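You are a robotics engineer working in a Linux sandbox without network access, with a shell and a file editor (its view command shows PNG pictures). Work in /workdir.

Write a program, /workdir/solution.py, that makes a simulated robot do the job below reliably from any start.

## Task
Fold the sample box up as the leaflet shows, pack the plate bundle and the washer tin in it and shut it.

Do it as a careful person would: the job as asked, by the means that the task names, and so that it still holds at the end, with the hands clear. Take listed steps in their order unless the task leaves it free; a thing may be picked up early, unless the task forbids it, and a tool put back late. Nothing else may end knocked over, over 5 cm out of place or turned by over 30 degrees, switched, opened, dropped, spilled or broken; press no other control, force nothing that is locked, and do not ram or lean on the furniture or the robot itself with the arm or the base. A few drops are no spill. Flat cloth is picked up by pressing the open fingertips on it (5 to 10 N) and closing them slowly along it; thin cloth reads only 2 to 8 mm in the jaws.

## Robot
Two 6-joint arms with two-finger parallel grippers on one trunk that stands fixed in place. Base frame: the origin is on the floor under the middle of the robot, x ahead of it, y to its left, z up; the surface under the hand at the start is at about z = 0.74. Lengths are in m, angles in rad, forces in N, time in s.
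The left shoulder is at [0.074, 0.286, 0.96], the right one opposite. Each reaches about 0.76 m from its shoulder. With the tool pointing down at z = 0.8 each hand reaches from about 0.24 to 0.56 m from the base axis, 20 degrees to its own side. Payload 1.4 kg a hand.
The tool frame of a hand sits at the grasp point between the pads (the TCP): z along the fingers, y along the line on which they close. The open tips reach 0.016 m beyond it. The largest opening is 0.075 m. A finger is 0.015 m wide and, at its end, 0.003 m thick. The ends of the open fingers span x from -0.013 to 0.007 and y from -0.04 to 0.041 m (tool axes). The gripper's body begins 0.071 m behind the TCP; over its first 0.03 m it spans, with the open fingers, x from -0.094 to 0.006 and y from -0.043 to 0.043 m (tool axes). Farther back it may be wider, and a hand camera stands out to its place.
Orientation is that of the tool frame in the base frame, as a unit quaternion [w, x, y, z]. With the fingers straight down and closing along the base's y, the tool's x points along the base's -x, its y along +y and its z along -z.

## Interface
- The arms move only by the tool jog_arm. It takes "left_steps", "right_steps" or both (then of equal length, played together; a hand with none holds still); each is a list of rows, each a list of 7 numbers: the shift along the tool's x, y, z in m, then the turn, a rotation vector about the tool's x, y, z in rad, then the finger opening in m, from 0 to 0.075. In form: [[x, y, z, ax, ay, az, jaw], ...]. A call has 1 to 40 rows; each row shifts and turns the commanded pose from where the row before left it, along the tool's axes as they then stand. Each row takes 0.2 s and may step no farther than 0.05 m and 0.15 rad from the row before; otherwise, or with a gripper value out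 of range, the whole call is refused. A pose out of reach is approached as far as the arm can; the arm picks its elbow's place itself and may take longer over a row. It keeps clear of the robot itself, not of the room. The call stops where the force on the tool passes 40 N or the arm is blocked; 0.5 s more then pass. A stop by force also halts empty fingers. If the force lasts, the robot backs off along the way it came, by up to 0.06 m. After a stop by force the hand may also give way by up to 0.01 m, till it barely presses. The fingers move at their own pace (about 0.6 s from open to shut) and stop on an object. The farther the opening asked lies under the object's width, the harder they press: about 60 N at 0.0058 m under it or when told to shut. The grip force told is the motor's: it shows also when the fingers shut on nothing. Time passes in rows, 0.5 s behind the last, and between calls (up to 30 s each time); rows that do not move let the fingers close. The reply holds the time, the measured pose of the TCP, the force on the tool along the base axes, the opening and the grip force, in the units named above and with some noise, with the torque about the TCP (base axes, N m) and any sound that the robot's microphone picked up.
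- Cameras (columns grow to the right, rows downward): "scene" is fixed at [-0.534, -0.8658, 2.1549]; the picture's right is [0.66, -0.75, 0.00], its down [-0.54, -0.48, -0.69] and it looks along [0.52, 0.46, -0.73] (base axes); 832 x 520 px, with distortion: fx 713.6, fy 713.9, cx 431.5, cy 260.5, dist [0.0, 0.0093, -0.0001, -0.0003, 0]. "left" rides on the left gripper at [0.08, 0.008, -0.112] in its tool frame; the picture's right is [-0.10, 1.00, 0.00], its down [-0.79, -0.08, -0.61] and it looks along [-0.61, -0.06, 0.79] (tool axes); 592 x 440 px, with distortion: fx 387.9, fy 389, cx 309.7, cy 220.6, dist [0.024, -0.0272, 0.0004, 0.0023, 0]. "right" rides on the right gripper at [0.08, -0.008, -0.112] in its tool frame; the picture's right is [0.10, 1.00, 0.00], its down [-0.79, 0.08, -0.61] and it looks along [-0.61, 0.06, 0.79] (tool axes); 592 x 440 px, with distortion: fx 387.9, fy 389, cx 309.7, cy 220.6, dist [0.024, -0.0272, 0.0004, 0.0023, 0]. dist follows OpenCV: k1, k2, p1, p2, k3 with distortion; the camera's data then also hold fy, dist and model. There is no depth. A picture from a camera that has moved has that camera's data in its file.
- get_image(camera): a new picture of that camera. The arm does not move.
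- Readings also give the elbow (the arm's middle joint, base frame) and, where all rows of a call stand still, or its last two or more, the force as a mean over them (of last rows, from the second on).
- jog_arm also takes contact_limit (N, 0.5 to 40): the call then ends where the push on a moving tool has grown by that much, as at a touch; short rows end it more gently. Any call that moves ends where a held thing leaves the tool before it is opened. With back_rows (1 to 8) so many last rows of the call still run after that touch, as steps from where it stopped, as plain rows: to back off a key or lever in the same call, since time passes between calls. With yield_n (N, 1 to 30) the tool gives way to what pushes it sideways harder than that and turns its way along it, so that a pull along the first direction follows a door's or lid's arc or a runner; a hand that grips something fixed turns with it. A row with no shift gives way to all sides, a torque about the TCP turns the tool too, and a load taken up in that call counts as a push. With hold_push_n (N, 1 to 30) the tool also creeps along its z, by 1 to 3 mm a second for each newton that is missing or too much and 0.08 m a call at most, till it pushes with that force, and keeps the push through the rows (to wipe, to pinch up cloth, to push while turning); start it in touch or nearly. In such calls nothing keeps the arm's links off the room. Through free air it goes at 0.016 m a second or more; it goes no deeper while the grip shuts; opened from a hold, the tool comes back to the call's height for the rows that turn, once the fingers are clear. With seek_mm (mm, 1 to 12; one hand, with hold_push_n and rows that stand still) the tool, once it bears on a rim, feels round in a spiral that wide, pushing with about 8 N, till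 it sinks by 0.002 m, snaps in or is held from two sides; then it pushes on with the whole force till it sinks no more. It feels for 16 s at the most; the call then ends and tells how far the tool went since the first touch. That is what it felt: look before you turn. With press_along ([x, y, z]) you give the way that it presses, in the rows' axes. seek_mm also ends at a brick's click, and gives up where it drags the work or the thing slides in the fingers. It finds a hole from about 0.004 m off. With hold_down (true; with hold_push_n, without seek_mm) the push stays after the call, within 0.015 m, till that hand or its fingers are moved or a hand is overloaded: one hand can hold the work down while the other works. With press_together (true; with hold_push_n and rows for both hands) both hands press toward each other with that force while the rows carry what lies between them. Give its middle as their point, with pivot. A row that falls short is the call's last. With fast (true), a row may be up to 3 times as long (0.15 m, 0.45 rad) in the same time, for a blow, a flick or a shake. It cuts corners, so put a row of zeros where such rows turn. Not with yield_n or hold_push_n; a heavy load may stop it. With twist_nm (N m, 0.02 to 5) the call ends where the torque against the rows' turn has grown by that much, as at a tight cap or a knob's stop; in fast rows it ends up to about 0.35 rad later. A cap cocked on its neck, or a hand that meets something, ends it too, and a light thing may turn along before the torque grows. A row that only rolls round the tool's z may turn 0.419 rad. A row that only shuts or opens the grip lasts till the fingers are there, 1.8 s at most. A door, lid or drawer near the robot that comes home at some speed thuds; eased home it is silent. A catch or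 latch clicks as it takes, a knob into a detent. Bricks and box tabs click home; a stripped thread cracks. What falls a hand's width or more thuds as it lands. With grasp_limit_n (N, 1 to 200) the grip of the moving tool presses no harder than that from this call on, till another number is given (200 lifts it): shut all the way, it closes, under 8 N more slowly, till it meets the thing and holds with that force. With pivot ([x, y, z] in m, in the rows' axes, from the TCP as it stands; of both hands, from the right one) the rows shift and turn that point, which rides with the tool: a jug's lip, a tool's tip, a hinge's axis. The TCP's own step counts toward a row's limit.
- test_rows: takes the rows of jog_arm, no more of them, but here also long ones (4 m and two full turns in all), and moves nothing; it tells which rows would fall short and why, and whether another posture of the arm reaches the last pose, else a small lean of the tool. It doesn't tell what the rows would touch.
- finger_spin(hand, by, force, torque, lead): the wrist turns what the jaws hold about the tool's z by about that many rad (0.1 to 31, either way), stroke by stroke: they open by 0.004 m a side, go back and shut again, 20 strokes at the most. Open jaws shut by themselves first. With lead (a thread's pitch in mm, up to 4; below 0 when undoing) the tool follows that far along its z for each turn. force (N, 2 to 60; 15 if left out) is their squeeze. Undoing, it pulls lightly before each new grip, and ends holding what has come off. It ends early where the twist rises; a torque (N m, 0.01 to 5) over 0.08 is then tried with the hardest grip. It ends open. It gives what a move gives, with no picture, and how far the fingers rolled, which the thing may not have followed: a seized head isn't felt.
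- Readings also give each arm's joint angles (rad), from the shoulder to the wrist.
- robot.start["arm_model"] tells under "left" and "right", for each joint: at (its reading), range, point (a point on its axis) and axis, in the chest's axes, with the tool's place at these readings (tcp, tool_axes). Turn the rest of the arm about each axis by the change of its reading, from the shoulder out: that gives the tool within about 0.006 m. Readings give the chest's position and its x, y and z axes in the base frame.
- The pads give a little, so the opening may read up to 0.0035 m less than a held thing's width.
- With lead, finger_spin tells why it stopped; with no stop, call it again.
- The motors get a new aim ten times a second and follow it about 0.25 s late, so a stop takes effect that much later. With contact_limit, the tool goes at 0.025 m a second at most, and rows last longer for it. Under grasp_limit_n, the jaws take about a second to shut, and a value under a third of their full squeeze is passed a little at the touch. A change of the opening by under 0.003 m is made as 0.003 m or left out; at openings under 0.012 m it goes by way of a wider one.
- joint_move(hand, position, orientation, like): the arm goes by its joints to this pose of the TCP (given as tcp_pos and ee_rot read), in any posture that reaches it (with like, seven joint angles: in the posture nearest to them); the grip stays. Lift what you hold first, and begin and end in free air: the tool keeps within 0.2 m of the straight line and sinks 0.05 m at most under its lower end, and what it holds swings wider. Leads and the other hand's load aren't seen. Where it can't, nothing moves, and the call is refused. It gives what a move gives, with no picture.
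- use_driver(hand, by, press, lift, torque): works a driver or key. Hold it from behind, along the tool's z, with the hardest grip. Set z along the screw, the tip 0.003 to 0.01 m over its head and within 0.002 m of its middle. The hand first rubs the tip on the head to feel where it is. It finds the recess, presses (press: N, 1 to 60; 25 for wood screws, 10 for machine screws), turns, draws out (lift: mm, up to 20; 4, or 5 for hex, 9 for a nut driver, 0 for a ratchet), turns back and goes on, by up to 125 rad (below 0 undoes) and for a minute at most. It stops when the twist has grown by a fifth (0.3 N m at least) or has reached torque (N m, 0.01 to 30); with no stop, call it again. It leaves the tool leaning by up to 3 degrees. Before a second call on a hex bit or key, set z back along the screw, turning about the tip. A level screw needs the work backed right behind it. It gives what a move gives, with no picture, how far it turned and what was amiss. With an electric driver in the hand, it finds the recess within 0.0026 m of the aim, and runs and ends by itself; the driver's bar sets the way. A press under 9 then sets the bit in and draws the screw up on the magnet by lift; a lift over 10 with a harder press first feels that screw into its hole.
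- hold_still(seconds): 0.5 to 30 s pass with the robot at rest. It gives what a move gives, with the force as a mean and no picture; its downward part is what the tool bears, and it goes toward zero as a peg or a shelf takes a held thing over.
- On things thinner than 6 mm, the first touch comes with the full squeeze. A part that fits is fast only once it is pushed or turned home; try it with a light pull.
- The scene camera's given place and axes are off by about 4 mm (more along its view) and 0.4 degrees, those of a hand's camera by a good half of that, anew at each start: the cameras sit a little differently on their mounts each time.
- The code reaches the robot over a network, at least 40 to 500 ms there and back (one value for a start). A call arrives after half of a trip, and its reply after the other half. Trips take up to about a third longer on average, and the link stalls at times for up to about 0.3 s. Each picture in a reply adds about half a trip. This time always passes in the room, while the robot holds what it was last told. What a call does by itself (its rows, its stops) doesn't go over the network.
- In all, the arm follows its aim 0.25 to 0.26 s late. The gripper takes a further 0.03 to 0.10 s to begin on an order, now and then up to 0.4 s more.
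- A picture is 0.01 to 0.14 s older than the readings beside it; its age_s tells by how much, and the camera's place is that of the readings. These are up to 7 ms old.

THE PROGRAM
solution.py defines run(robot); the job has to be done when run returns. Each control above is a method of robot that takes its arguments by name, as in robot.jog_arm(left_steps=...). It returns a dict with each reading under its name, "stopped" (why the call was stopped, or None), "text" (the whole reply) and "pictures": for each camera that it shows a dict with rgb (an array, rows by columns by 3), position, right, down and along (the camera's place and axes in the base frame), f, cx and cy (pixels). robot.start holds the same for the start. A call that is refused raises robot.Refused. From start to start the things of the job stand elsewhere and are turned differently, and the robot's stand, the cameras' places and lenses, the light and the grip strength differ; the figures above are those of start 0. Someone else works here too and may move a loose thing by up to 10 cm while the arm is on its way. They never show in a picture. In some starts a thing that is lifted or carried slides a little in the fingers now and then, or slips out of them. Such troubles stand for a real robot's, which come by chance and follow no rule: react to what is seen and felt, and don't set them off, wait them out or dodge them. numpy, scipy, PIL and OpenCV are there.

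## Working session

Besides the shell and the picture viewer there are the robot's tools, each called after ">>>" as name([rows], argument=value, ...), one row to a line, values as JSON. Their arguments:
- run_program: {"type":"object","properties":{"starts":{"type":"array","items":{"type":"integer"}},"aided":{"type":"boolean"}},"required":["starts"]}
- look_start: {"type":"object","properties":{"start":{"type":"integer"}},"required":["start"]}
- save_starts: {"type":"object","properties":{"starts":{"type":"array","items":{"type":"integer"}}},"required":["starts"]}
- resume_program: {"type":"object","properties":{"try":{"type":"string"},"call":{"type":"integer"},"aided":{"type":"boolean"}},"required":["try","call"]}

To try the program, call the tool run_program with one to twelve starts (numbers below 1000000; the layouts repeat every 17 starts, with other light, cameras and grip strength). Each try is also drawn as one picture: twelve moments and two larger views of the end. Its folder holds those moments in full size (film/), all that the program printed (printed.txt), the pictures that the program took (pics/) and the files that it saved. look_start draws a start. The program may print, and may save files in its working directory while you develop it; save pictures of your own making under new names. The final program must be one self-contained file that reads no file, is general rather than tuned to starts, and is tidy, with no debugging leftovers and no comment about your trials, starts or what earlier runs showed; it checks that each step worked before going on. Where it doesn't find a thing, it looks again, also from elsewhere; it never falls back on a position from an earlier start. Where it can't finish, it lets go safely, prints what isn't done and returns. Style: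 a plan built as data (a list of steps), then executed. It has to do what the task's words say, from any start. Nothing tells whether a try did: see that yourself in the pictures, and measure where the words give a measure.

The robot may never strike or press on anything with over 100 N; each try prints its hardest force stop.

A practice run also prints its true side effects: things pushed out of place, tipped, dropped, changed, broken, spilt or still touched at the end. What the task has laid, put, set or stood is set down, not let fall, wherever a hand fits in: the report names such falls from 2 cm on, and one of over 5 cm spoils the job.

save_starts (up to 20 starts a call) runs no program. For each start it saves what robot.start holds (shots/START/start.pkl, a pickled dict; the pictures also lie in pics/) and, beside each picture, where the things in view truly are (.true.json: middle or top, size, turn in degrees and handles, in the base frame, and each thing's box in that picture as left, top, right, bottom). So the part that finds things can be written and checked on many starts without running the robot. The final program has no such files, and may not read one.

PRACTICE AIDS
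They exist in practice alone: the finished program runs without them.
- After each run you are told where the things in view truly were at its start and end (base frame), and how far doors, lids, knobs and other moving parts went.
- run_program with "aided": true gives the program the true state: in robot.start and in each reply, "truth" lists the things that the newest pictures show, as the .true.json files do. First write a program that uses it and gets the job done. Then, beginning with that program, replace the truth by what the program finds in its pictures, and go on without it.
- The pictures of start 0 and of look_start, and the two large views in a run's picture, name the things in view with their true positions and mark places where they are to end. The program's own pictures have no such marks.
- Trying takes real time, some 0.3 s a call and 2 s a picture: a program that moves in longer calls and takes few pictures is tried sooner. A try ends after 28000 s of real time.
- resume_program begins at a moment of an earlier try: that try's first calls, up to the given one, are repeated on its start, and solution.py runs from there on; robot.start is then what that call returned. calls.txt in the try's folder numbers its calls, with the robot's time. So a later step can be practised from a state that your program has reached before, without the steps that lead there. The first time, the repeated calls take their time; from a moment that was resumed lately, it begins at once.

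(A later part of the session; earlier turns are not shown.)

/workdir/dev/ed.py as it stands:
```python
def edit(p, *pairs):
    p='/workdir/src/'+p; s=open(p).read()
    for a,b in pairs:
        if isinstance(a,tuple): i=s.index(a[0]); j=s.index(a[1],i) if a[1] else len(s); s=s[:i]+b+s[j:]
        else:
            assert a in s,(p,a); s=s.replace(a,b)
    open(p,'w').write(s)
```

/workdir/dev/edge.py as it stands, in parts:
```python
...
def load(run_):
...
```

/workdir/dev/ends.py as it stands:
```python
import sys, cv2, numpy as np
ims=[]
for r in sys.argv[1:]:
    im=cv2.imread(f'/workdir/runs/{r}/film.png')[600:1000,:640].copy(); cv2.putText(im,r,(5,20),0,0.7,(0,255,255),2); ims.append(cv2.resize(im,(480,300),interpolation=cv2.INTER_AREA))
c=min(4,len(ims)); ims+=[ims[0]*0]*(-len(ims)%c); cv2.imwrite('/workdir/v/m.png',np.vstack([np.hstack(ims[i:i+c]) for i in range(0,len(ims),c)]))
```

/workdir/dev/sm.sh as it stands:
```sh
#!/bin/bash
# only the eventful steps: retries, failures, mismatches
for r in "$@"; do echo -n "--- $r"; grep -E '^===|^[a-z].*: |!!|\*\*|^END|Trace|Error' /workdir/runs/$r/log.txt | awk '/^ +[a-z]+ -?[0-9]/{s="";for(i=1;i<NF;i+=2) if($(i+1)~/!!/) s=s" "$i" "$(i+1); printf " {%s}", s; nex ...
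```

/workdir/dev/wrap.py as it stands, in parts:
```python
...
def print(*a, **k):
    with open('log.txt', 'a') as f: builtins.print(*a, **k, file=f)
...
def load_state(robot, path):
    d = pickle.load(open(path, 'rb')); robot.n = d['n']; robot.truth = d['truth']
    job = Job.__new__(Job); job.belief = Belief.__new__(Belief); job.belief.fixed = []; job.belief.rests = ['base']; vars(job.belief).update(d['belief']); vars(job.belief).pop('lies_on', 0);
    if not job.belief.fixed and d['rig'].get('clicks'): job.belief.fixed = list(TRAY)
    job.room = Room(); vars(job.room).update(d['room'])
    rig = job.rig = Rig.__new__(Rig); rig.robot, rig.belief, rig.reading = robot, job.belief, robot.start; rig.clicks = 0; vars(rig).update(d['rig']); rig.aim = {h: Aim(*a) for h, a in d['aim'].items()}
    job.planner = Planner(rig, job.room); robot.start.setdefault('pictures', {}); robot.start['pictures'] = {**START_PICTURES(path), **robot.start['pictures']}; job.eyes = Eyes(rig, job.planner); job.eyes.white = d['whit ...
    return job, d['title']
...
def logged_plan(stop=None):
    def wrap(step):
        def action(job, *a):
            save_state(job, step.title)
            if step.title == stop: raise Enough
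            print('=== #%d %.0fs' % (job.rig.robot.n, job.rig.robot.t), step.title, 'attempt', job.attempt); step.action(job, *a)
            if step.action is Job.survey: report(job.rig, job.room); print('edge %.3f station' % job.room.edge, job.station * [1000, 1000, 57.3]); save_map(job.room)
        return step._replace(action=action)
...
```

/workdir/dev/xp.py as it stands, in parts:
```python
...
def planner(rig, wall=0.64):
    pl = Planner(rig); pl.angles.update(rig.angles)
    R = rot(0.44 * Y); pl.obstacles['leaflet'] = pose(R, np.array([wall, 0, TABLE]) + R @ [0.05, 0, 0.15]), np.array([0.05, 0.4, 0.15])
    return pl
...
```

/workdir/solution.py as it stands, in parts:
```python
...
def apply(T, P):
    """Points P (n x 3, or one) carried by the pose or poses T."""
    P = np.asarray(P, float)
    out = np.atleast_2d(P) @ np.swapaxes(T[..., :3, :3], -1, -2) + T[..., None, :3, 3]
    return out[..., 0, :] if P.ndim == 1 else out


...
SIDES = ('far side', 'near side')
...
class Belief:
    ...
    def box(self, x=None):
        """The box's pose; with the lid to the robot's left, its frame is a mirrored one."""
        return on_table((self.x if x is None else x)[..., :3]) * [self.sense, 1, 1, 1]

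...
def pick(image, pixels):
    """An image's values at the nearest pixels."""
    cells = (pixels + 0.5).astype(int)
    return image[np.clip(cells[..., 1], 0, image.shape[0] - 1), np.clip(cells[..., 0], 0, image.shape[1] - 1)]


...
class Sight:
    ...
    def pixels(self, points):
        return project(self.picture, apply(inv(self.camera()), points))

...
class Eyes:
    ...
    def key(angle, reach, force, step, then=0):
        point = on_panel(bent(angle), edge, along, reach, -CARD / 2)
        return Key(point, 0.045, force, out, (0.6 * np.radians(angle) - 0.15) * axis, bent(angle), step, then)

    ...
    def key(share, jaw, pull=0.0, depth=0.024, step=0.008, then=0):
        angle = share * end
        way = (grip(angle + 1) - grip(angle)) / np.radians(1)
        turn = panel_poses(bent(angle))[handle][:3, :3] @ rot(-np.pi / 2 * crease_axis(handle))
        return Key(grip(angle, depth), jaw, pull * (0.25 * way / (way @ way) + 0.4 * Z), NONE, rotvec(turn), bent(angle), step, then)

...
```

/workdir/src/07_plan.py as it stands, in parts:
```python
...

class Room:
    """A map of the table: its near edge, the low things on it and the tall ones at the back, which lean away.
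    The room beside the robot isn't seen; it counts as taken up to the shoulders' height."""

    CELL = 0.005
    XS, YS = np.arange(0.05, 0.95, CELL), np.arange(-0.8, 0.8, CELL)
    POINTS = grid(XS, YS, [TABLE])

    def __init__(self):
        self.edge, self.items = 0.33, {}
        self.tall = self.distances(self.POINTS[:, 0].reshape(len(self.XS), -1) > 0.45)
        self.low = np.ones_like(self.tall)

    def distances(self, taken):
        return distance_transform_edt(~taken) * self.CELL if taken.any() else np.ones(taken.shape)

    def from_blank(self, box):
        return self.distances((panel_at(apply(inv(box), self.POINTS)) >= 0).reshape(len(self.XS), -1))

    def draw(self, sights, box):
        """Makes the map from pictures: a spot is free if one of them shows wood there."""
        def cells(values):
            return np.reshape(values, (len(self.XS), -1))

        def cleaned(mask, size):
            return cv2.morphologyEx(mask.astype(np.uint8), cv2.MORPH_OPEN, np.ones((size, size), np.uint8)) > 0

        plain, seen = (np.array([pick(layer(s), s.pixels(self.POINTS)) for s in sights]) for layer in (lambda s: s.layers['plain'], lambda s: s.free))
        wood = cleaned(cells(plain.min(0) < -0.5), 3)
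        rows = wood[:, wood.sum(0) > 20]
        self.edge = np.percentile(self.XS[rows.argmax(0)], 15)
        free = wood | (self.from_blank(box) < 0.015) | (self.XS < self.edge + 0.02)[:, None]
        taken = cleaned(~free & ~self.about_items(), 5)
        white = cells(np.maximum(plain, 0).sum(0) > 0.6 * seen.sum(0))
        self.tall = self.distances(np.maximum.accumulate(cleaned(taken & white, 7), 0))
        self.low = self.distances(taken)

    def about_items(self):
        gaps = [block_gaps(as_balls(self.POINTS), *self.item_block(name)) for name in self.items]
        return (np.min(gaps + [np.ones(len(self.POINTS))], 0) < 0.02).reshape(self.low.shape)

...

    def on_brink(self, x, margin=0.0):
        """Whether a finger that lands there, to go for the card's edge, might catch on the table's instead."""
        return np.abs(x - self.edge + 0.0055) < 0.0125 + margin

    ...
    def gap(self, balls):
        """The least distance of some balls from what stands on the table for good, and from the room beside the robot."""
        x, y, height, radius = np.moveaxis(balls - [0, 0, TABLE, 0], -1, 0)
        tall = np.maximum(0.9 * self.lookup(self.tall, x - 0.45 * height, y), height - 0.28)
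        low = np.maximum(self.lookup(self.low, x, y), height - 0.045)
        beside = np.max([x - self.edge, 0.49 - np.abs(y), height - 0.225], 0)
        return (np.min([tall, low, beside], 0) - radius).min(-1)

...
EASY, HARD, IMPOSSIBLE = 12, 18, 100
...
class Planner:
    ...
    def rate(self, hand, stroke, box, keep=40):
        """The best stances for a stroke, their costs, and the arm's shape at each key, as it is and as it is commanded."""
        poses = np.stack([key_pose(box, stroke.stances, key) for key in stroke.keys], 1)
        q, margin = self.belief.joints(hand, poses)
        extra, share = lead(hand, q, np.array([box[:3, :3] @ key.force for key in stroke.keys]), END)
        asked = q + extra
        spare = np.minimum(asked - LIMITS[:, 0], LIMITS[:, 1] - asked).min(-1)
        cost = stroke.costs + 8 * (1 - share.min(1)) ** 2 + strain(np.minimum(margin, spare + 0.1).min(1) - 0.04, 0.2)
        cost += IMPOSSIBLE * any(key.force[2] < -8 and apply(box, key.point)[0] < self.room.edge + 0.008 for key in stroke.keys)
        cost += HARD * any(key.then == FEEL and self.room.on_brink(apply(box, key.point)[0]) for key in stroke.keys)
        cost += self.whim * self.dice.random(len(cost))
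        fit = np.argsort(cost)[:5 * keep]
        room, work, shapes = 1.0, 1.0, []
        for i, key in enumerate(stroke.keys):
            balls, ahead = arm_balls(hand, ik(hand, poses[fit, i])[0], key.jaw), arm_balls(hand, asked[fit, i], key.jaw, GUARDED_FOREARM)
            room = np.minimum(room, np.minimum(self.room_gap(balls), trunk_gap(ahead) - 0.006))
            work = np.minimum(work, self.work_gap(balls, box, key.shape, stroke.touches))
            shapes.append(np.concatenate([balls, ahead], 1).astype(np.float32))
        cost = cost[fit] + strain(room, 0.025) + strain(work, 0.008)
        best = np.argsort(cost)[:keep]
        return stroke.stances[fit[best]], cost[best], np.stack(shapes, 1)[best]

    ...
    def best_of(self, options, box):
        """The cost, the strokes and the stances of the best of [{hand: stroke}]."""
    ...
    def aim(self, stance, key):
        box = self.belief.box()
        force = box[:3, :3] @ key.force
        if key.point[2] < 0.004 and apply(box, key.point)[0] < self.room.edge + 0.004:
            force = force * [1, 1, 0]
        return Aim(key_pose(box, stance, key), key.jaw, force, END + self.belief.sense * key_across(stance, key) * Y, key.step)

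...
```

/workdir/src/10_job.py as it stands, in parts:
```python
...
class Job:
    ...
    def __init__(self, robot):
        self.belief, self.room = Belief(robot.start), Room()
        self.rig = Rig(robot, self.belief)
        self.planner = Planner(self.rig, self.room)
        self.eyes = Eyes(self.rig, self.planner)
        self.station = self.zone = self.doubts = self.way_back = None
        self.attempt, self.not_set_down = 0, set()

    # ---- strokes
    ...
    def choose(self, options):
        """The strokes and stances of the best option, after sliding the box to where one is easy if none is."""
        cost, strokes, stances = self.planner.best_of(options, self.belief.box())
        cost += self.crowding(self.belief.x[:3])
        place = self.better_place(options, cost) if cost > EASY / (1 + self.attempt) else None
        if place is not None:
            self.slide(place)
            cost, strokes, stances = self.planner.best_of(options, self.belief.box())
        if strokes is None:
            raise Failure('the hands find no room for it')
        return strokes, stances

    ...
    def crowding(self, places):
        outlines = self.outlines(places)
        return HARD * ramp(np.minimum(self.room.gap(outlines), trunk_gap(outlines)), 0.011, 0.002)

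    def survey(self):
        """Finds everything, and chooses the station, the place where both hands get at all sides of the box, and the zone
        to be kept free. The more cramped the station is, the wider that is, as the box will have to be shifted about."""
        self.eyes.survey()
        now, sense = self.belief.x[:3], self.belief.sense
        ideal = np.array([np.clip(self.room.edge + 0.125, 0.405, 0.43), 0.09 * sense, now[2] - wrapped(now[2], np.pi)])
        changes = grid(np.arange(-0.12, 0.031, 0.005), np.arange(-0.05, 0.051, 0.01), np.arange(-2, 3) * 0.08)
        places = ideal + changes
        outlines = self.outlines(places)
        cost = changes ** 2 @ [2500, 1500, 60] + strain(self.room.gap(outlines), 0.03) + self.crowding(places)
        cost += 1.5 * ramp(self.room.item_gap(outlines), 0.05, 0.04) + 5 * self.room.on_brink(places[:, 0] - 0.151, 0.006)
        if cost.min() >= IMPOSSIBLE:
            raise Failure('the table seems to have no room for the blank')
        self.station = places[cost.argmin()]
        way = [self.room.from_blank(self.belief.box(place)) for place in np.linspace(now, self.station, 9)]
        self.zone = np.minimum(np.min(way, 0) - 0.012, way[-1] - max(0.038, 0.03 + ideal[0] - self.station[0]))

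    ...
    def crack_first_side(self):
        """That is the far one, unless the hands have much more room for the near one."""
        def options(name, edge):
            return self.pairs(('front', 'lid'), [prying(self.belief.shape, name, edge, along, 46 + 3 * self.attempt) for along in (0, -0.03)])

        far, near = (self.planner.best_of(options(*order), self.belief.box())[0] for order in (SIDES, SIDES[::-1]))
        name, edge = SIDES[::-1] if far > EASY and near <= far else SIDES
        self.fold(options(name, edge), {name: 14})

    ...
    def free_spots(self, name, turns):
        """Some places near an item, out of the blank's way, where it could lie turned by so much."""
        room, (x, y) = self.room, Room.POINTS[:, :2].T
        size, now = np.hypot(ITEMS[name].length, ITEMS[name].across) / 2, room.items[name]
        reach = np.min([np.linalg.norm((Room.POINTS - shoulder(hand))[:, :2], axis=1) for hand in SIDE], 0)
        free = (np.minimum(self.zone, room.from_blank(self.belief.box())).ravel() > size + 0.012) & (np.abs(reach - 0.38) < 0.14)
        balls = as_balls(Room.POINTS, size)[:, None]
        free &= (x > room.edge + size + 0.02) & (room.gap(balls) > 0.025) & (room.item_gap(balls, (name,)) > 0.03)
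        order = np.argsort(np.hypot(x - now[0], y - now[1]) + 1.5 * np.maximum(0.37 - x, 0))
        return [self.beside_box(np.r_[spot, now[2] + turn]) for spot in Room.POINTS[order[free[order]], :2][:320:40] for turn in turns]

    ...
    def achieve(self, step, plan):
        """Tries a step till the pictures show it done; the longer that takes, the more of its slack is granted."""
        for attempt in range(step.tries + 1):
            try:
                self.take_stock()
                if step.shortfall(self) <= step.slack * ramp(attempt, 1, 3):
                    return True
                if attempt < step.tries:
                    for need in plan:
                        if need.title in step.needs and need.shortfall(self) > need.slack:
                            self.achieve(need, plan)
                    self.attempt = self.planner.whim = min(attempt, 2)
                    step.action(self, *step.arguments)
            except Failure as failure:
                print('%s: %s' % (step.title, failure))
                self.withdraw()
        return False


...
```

```bash
cd /workdir/dev; cat > /tmp/e.py <<'E'
from ed import edit
edit('07_plan.py',
("""class Room:
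    \"\"\"A map""", """def cleaned(mask, size):
    return cv2.morphologyEx(mask.astype(np.uint8), cv2.MORPH_OPEN, np.ones((size, size), np.uint8)) > 0


class Room:
    \"\"\"A map"""),
("        self.edge, self.items = 0.33, {}\n", "        self.edge, self.slant, self.items = 0.33, 0.0, {}\n"),
(("    def draw(self, sights, box):", "        self.tall = self.distances(np.maximum.accumulate"),
'''    def inland(self, points):
        """How far points lie beyond the table's near edge."""
        return points[..., 0] - self.edge - self.slant * points[..., 1]

    def find_edge(self, plain, seen):
        """Fits a line to the cells where a picture shows the wood begin, with no card and nothing hidden before them."""
        wood = np.array([cleaned(layer < -0.5, 3) for layer in plain])
        sight, column = np.nonzero(wood.any(1))
        row = wood.argmax(1)[sight, column]
        open_to_view = (seen & (plain < 0.5))[sight, row - 3, column]
        if open_to_view.any():
            slants = np.linspace(-0.04, 0.04, 21)
            edges = (self.XS[row] - self.CELL - slants[:, None] * self.YS[column])[:, open_to_view]
            middles = np.median(edges, 1)
            best = np.minimum(np.abs(edges - middles[:, None]), 0.012).sum(1).argmin()
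            self.edge, self.slant = middles[best], slants[best]

    def draw(self, sights, box):
        """Makes the map from pictures: a spot is free if one of them shows wood there."""
        points = self.POINTS.reshape(*self.low.shape, 3)
        plain, seen = (np.array([pick(layer(s), s.pixels(self.POINTS)).reshape(self.low.shape) for s in sights])
                       for layer in (lambda s: s.layers['plain'], lambda s: s.free))
        self.find_edge(plain, seen)
        free = cleaned(plain.min(0) < -0.5, 3) | (self.from_blank(box) < 0.015) | (self.inland(points) < 0.02)
        taken = cleaned(~free & ~self.about_items(), 5)
        white = np.maximum(plain, 0).sum(0) > 0.6 * seen.sum(0)
'''),
("""    def on_brink(self, x, margin=0.0):""", """    def on_brink(self, points, margin=0.0):"""),
("np.abs(x - self.edge + 0.0055)", "np.abs(self.inland(points) + 0.0055)"),
("np.max([x - self.edge, 0.49", "np.max([self.inland(balls), 0.49"),
("apply(box, key.point)[0] < self.room.edge + 0.008", "self.room.inland(apply(box, key.point)) < 0.008"),
("self.room.on_brink(apply(box, key.point)[0])", "self.room.on_brink(apply(box, key.point))"),
("apply(box, key.point)[0] < self.room.edge + 0.004", "self.room.inland(apply(box, key.point)) < 0.004"),
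)
edit('10_job.py',
("self.room.on_brink(places[:, 0] - 0.151, 0.006)", "self.room.on_brink(places - 0.151 * X, 0.006)"),
("(x > room.edge + size + 0.02)", "(room.inland(Room.POINTS) > size + 0.02)"),
("""        self.attempt, self.not_set_down = 0, set()
""", """        self.failures, self.not_set_down = 0, set()

    @property
    def attempt(self):
        \"\"\"How much harder the present step is tried than at first.\"\"\"
        return min(self.failures, 2)
"""),
("""        \"\"\"The strokes and stances of the best option, after sliding the box to where one is easy if none is.\"\"\"
        cost, strokes, stances = self.planner.best_of(options, self.belief.box())
        cost += self.crowding(self.belief.x[:3])
""", """        \"\"\"The strokes and stances of the best option, after sliding the box to where one is easy if none is,
        or if the step keeps failing where it lies.\"\"\"
        cost, strokes, stances = self.planner.best_of(options, self.belief.box())
        cost += self.crowding(self.belief.x[:3]) + EASY * (self.failures > 2 and self.failures % 2)
"""),
("""        \"\"\"That is the far one, unless the hands have much more room for the near one.\"\"\"
""", """        \"\"\"That is the far one, unless the hands have much more room for the near one; if it keeps failing, the other.\"\"\"
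"""),
("""        name, edge = SIDES[::-1] if far > EASY and near <= far else SIDES
""", """        near_first = near <= far if max(far, near) > EASY else self.failures // 2 % 2
        name, edge = SIDES[::-1] if near_first else SIDES
"""),
("""                    self.attempt = self.planner.whim = min(attempt, 2)
""", """                    self.failures = attempt
                    self.planner.whim = self.attempt
"""),
)
E
PYTHONPATH=$PYTHONPATH:. python3 /tmp/e.py; cd ..; sed -i "s/job.not_set_down = set(); vars(job).update(d\['job'\])/job.not_set_down = set(); job.failures = 0; vars(job).update(d['job']); vars(job).pop('attempt', 0)/; s/print('edge %.3f station' % job.room.edge/print('edge %.3f slant %.3f station' % (job.room.edge, job.room.slant)/" dev/wrap.py; dev/mk.sh dev/wrap.py dev/full.py; cat > /tmp/t.py <<'E'
import os, sys, glob, pickle
os.environ['OFFLINE']='1'
exec(open('/workdir/solution.py').read())
for f in sorted(glob.glob('/tmp/edge_*.pkl')):
    plain,seen,old,station,sense=pickle.load(open(f,'rb')); R=Room(); R.find_edge(plain.astype(float),seen)
    R4=Room(); R4.find_edge(plain[:4].astype(float),seen[:4])
    print(f[10:-4], int(f.split('start')[1][:-4])%17, 'old %.3f new %.3f slant %+.3f at station %+.0f mm; first four: %.3f %+.3f'%(old,R.edge,R.slant,1000*(R.edge+R.slant*station[1]-old),R4.edge,R4.slant))
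E
python3 /tmp/t.py
```

```text
2517 solution.py
111_start40 6 old 0.155 new 0.162 slant +0.032 at station +10 mm; first four: 0.162 +0.032
111_start42 8 old 0.215 new 0.221 slant +0.020 at station +8 mm; first four: 0.219 +0.024
111_start66 15 old 0.135 new 0.160 slant +0.000 at station +25 mm; first four: 0.160 +0.000
111_start83 15 old 0.145 new 0.160 slant +0.000 at station +15 mm; first four: 0.160 +0.000
120_start104 2 old 0.265 new 0.265 slant +0.000 at station +0 mm; first four: 0.265 +0.000
120_start108 6 old 0.155 new 0.162 slant +0.028 at station +10 mm; first four: 0.161 +0.032
120_start109 7 old 0.165 new 0.164 slant -0.012 at station -2 mm; first four: 0.165 +0.000
126_start222 1 old 0.170 new 0.172 slant -0.024 at station -0 mm; first four: 0.169 -0.024
146_start300 11 old 0.265 new 0.269 slant -0.016 at station +3 mm; first four: 0.268 -0.016
146_start301 12 old 0.255 new 0.265 slant +0.024 at station +12 mm; first four: 0.262 +0.028
146_start302 13 old 0.310 new 0.318 slant +0.004 at station +8 mm; first four: 0.315 +0.000
146_start303 14 old 0.270 new 0.270 slant +0.000 at station +0 mm; first four: 0.268 +0.004
146_start304 15 old 0.135 new 0.160 slant -0.012 at station +26 mm; first four: 0.160 +0.000
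146_start305 16 old 0.225 new 0.225 slant +0.000 at station +0 mm; first four: 0.225 +0.000
146_start306 0 old 0.185 new 0.180 slant +0.000 at station -5 mm; first four: 0.180 +0.000
146_start307 1 old 0.170 new 0.172 slant -0.024 at station +0 mm; first four: 0.169 -0.020
146_start308 2 old 0.265 new 0.263 slant -0.008 at station -2 mm; first four: 0.262 -0.008
146_start309 3 old 0.215 new 0.215 slant +0.000 at station +0 mm; first four: 0.215 +0.000
146_start310 4 old 0.260 new 0.265 slant -0.020 at station +3 mm; first four: 0.263 -0.016
146_start311 5 old 0.265 new 0.268 slant -0.012 at station +2 mm; first four: 0.265 -0.012
```

```bash
cd /workdir/dev; cat > /tmp/e.py <<'E'
from ed import edit
edit('07_plan.py', ("np.abs(self.inland(points) + 0.0055) < 0.0125 + margin", "np.abs(self.inland(points) + 0.004) < 0.014 + margin"))
E
PYTHONPATH=$PYTHONPATH:. python3 /tmp/e.py; cd ..; dev/mk.sh dev/wrap.py dev/full.py; dev/sm.sh 146_start303 | cut -c1-200 | head -50; python3 dev/ends.py 146
```

```text
2517 solution.py
--- 146_start303
#191 519s roll front wall over | !! #202 stopped in row 5 (right hand): the force on the tool passed its limit at 40 N (the | an arm was stopped: stopped in row 5 (right hand): the force on the tool p
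#262 716s crack flap attempt 1
#391 1134s shut lid | END None 1176s[ WARN:0@0.009] global loadsave.cpp:275 findDecoder imread_('/workdir/runs/146/film.png'): can't open/read file: check file path/integrity
Traceback (most recent call last):
  File "/workdir/dev/ends.py", line 4, in <module>
    im=cv2.imread(f'/workdir/runs/{r}/film.png')[600:1000,:640].copy(); cv2.putText(im,r,(5,20),0,0.7,(0,255,255),2); ims.append(cv2.resize(im,(480,300),interpolation=cv2.INTER_AREA))
       ~~~~~~~~~~~~~~~~~~~~~~~~~~~~~~~~~~~~~~~~~^^^^^^^^^^^^^^^
TypeError: 'NoneType' object is not subscriptable
```

View /workdir/v/m.png

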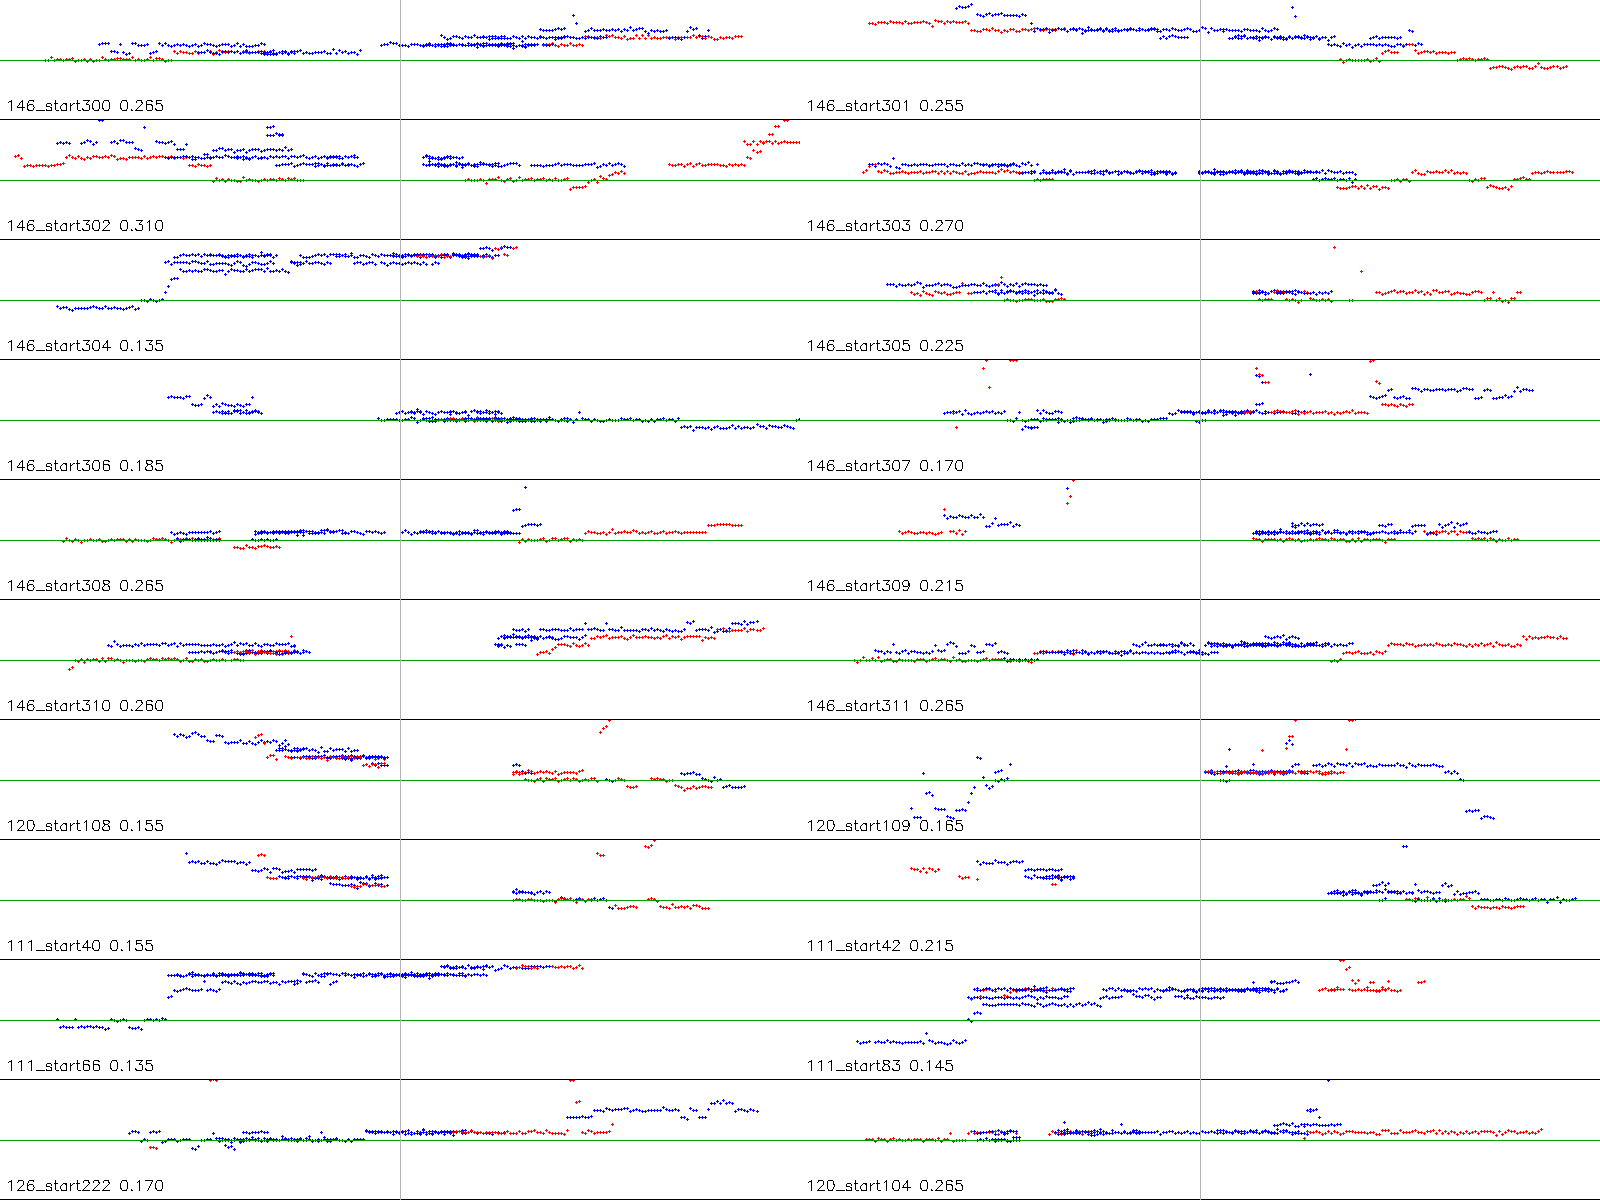

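>>> run_program(starts=[301,302])

```text
start 301: the program ran to its end; ended at 1144 s after 333 calls; force stops 0; side effects: none; picture: runs/147_start301/film.png
truly, at the start (base frame, m): sample box middle [0.48, 0.096, 0.741], turned 176.0 degrees; plate bundle middle [0.396, -0.318, 0.748], turned -71.0 degrees; sample box inside top [0.48, 0.095, 0.743], turned 176.0 degrees; washer tin middle [0.573, -0.367, 0.748], turned -72.0 degrees; folded work shirt middle [0.49, 0.496, 0.769], turned -89.0 degrees; folded work shirt middle [0.507, 0.501, 0.749], turned -91.0 degrees; sample box inner wall middle [0.491, 0.267, 0.741], turned to -0.0 degrees (shut 90.0, open 0.0); sample box lid flap middle [0.461, -0.216, 0.741], turned to 0.0 degrees (shut 90.0, open 0.0); sample box right lid wing middle [0.364, -0.114, 0.741], turned to 0.0 degrees (shut 90.0, open 0.0); sample box right front ear middle [0.373, 0.211, 0.741], turned to -0.0 degrees (shut 90.0, open 0.0); sample box wall top middle [0.489, 0.236, 0.741], turned to -0.0 degrees (shut 90.0, open 0.0); sample box lid middle [0.467, -0.117, 0.741], turned to 0.0 degrees (shut 90.0, open 0.0); sample box front wall middle [0.487, 0.205, 0.741], turned to -0.0 degrees (shut 90.0, open 0.0); sample box right back ear middle [0.36, -0.004, 0.741], turned to 0.0 degrees (shut 90.0, open 0.0); sample box left lid wing middle [0.57, -0.126, 0.741], turned to 0.0 degrees (shut 90.0, open 0.0); sample box back wall middle [0.473, -0.013, 0.741], turned to -0.0 degrees (shut 90.0, open 0.0)
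truly, at the end (base frame, m): folded work shirt middle [0.49, 0.496, 0.769], turned -89.0 degrees; folded work shirt middle [0.507, 0.501, 0.749], turned -91.0 degrees; sample box wall top middle [0.388, 0.169, 0.797], turned to 89.4 degrees (shut 90.0, open 0.0); sample box front wall middle [0.388, 0.172, 0.769], turned to 89.5 degrees (shut 90.0, open 0.0); sample box inner wall middle [0.388, 0.165, 0.769], turned to 89.9 degrees (shut 90.0, open 0.0)
truly, parts that move: sample box inner wall turns from 90 (shut) to 0 (open) degrees: -0 at the start, -0 to 108.6 on the way, 89.9 at the end; sample box lid flap turns from 90 (shut) to 0 (open) degrees: 0 at the start, 0 to 114.1 on the way, 85.2 at the end; sample box right lid wing turns from 90 (shut) to 0 (open) degrees: 0 at the start, 0 to 172 on the way, 102.3 at the end; sample box right front ear turns from 90 (shut) to 0 (open) degrees: -0 at the start, -12.9 to 156.9 on the way, 89.6 at the end; sample box wall top turns from 90 (shut) to 0 (open) degrees: -0 at the start, -0 to 96.6 on the way, 89.4 at the end; sample box lid turns from 90 (shut) to 0 (open) degrees: 0 at the start, -1.3 to 94.6 on the way, 94.6 at the end; sample box front wall turns from 90 (shut) to 0 (open) degrees: -0 at the start, -0.1 to 90.5 on the way, 89.5 at the end; sample box right back ear turns from 90 (shut) to 0 (open) degrees: 0 at the start, -12.9 to 155.5 on the way, 89.5 at the end
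END None

start 302: the program ran to its end; ended at 1379 s after 405 calls; force stops 0; side effects: none; picture: runs/147_start302/film.png
truly, at the start (base frame, m): sample box middle [0.513, 0.202, 0.741], turned 162.0 degrees; plate bundle middle [0.499, -0.233, 0.748], turned 55.0 degrees; sample box inside top [0.512, 0.2, 0.743], turned 162.0 degrees; washer tin middle [0.631, -0.16, 0.748], turned -94.0 degrees; sample box right side middle [0.404, 0.237, 0.741], turned to -0.0 degrees (shut 90.0, open 0.0); sample box right back ear middle [0.371, 0.134, 0.741], turned to 0.0 degrees (shut 90.0, open 0.0); sample box right front ear middle [0.437, 0.339, 0.741], turned to -0.0 degrees (shut 90.0, open 0.0); sample box back wall middle [0.479, 0.098, 0.741], turned to -0.0 degrees (shut 90.0, open 0.0); sample box right lid wing middle [0.348, 0.027, 0.741], turned to 0.0 degrees (shut 90.0, open 0.0); sample box front wall middle [0.546, 0.306, 0.741], turned to -0.0 degrees (shut 90.0, open 0.0); sample box lid middle [0.447, -0.001, 0.741], turned to 0.0 degrees (shut 90.0, open 0.0); sample box wall top middle [0.556, 0.335, 0.741], turned to -0.0 degrees (shut 90.0, open 0.0); sample box inner wall middle [0.565, 0.364, 0.741], turned to -0.0 degrees (shut 90.0, open 0.0); sample box left side middle [0.621, 0.167, 0.741], turned to -0.0 degrees (shut 90.0, open 0.0); sample box left back ear middle [0.588, 0.064, 0.741], turned to 0.0 degrees (shut 90.0, open 0.0); sample box lid flap middle [0.417, -0.096, 0.741], turned to 0.0 degrees (shut 90.0, open 0.0)
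truly, at the end (base frame, m): folded work shirt middle [0.54, 0.646, 0.769], turned -89.0 degrees; folded work shirt middle [0.557, 0.651, 0.749], turned -91.0 degrees; sample box wall top middle [0.437, 0.175, 0.797], turned to 88.7 degrees (shut 90.0, open 0.0); sample box front wall middle [0.437, 0.179, 0.769], turned to 89.5 degrees (shut 90.0, open 0.0); sample box inner wall middle [0.437, 0.171, 0.77], turned to 90.5 degrees (shut 90.0, open 0.0); top tool cabinet drawer middle [-0.05, -0.617, 0.872], slid to 0.0 (shut 0.0, open 0.375)
truly, parts that move: sample box right side turns from 90 (shut) to 0 (open) degrees: -0 at the start, -0.1 to 139.4 on the way, 89.8 at the end; sample box right back ear turns from 90 (shut) to 0 (open) degrees: 0 at the start, -6.7 to 157.3 on the way, 89.5 at the end; sample box right front ear turns from 90 (shut) to 0 (open) degrees: -0 at the start, -6.7 to 158.3 on the way, 89.6 at the end; sample box back wall turns from 90 (shut) to 0 (open) degrees: -0 at the start, -2.9 to 90.4 on the way, 87.9 at the end; sample box right lid wing turns from 90 (shut) to 0 (open) degrees: 0 at the start, 0 to 172 on the way, 102.2 at the end; sample box front wall turns from 90 (shut) to 0 (open) degrees: -0 at the start, -0.2 to 90.6 on the way, 89.5 at the end; sample box lid turns from 90 (shut) to 0 (open) degrees: 0 at the start, -1.3 to 94.4 on the way, 94.4 at the end; sample box wall top turns from 90 (shut) to 0 (open) degrees: -0 at the start, -0 to 97.1 on the way, 88.7 at the end
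END None
```

```bash
cd /workdir; dev/sm.sh 147_start301 147_start302 | cut -c1-260; grep -h '^edge' runs/147*/log.txt; awk '/=== #191/,/=== #2[1-9]/' runs/146_start303/log.txt | cut -c1-230 | head -40; grep -h "!! #202" runs/146_start303/log.txt; grep -n -i "stop" runs/146_start303/calls.txt | cut -c1-300 | head -3
```

```text
--- 147_start301
#214 701s crack flap attempt 1
#321 1104s shut lid | END None 1144s
--- 147_start302
#197 635s crack front wall attempt 1
#271 889s crack flap attempt 1
#392 1335s shut lid | END None 1379s
edge 0.265 slant 0.024 station [390. 110. 180.]
edge 0.320 slant 0.000 station [430.  90. 180.]
=== #191 519s roll the front wall over attempt 0
    plan cost 0.5 option 0 of 2 {'l': ([0.34, 0.03, -0.94], [0.94, 0.08, 0.34]), 'r': ([0.0, -0.56, -0.83], [0.0, 0.83, -0.56])} at [396.8  91.5] 0.3s
    fit #193 l 88/106 [-1.6  0.4  0.6] 0.1s
    fit #194 r 63/66 [ 0.2 -2.   1.2] 0.1s
      #195 r aim [-86.5  45.   35.9] miss [-0.5  0.1  0.4] F [-2.4 -2.8 10.8] w2.0
      #196 l aim [  42.  -207.6    2.7] miss [0.2 2.6 2.6] F [1.2 0.  4.7] w0.0
      #197 l aim [ 42.  -49.2  79.3] miss [-1.9 -3.2  2.2] F [ 0.2 -2.1  5.4] w55.8
    plan cost 0.1 option 0 of 2 {'l': ([0.34, 0.03, -0.94], [0.94, 0.08, 0.34]), 'r': ([0.0, -0.39, -0.92], [0.0, 0.92, -0.39])} at [396.3  91. ] 0.1s
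      #198 r aim [-86.5  45.  100.9] miss [-1.1  1.5 -1.8] F [-0.3  0.1  0.2] w40.1
      #200 r aim [86.5 45.  35.6] miss [ 0.  -0.4  0.7] F [-1.9  0.4 13.3] w2.0
      #201 l aim [ 42.  -61.   20.7] miss [-2.5  9.3  2. ] F [1.5 1.7 1. ] w28.2
  !! #202 stopped in row 5 (right hand): the force on the tool passed its limit at 40 N (the readings are from
roll the front wall over: an arm was stopped: stopped in row 5 (right hand): the force on the tool passed its limit at 40 N (the readings are from after the stop); the commanded pose is now the measured one
      #207 l grip 34 -> 33.7
      #208 l aim [ 35.1 -76.6  52.2] miss [ 0.1 -0.2 -0.7] F [ 2.5 -0.3 -0.2] w33.7
      #209 l aim [ 28.2 -77.1  81.4] miss [ 0.4  1.6 -0.5] F [2.7 0.3 0. ] w33.7
      #210 l aim [ 21.3 -77.7 110.6] miss [ 1.3  1.8 -0.7] F [ 1.6 -0.2 -0.6] w33.7
      #211 r grip 27 -> 26.9
      #212 r aim [87.1 53.7 64.4] miss [-1.7 -1.4  1.4] F [-0.1 -0.  -0.4] w26.9
      #213 r aim [87.1 61.6 93.3] miss [ 0.7 -0.6  1. ] F [-0.5 -0.7 -0.1] w26.9
    fit #215 l 106/158 [-2.6  0.4 -0. ] 0.1s
    fit #216 r 99/125 [-0.3 -3.   0.2] 0.1s
    fit #215 l 107/159 [-2.4  0.7  0.1] 0.1s
    fit #216 r 98/125 [-0.6 -3.3  0.2] 0.1s
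    fit #218 l 100/127 [ 0.7 -0.8 -0.5] 0.1s
    fit #219 r 123/155 [ 0.3  0.4 -0.2] 0.1s
  #219 576s cpu74  base [395.7  89.8 180. ] err None tilt None
      fw 90 wt 89 iw 90 ns 89 nfe 86 nbe 80 fs 88 ffe 86 fbe 86
=== #219 576s press its tabs home attempt 0
  !! #202 stopped in row 5 (right hand): the force on the tool passed its limit at 40 N (the readings are from
```

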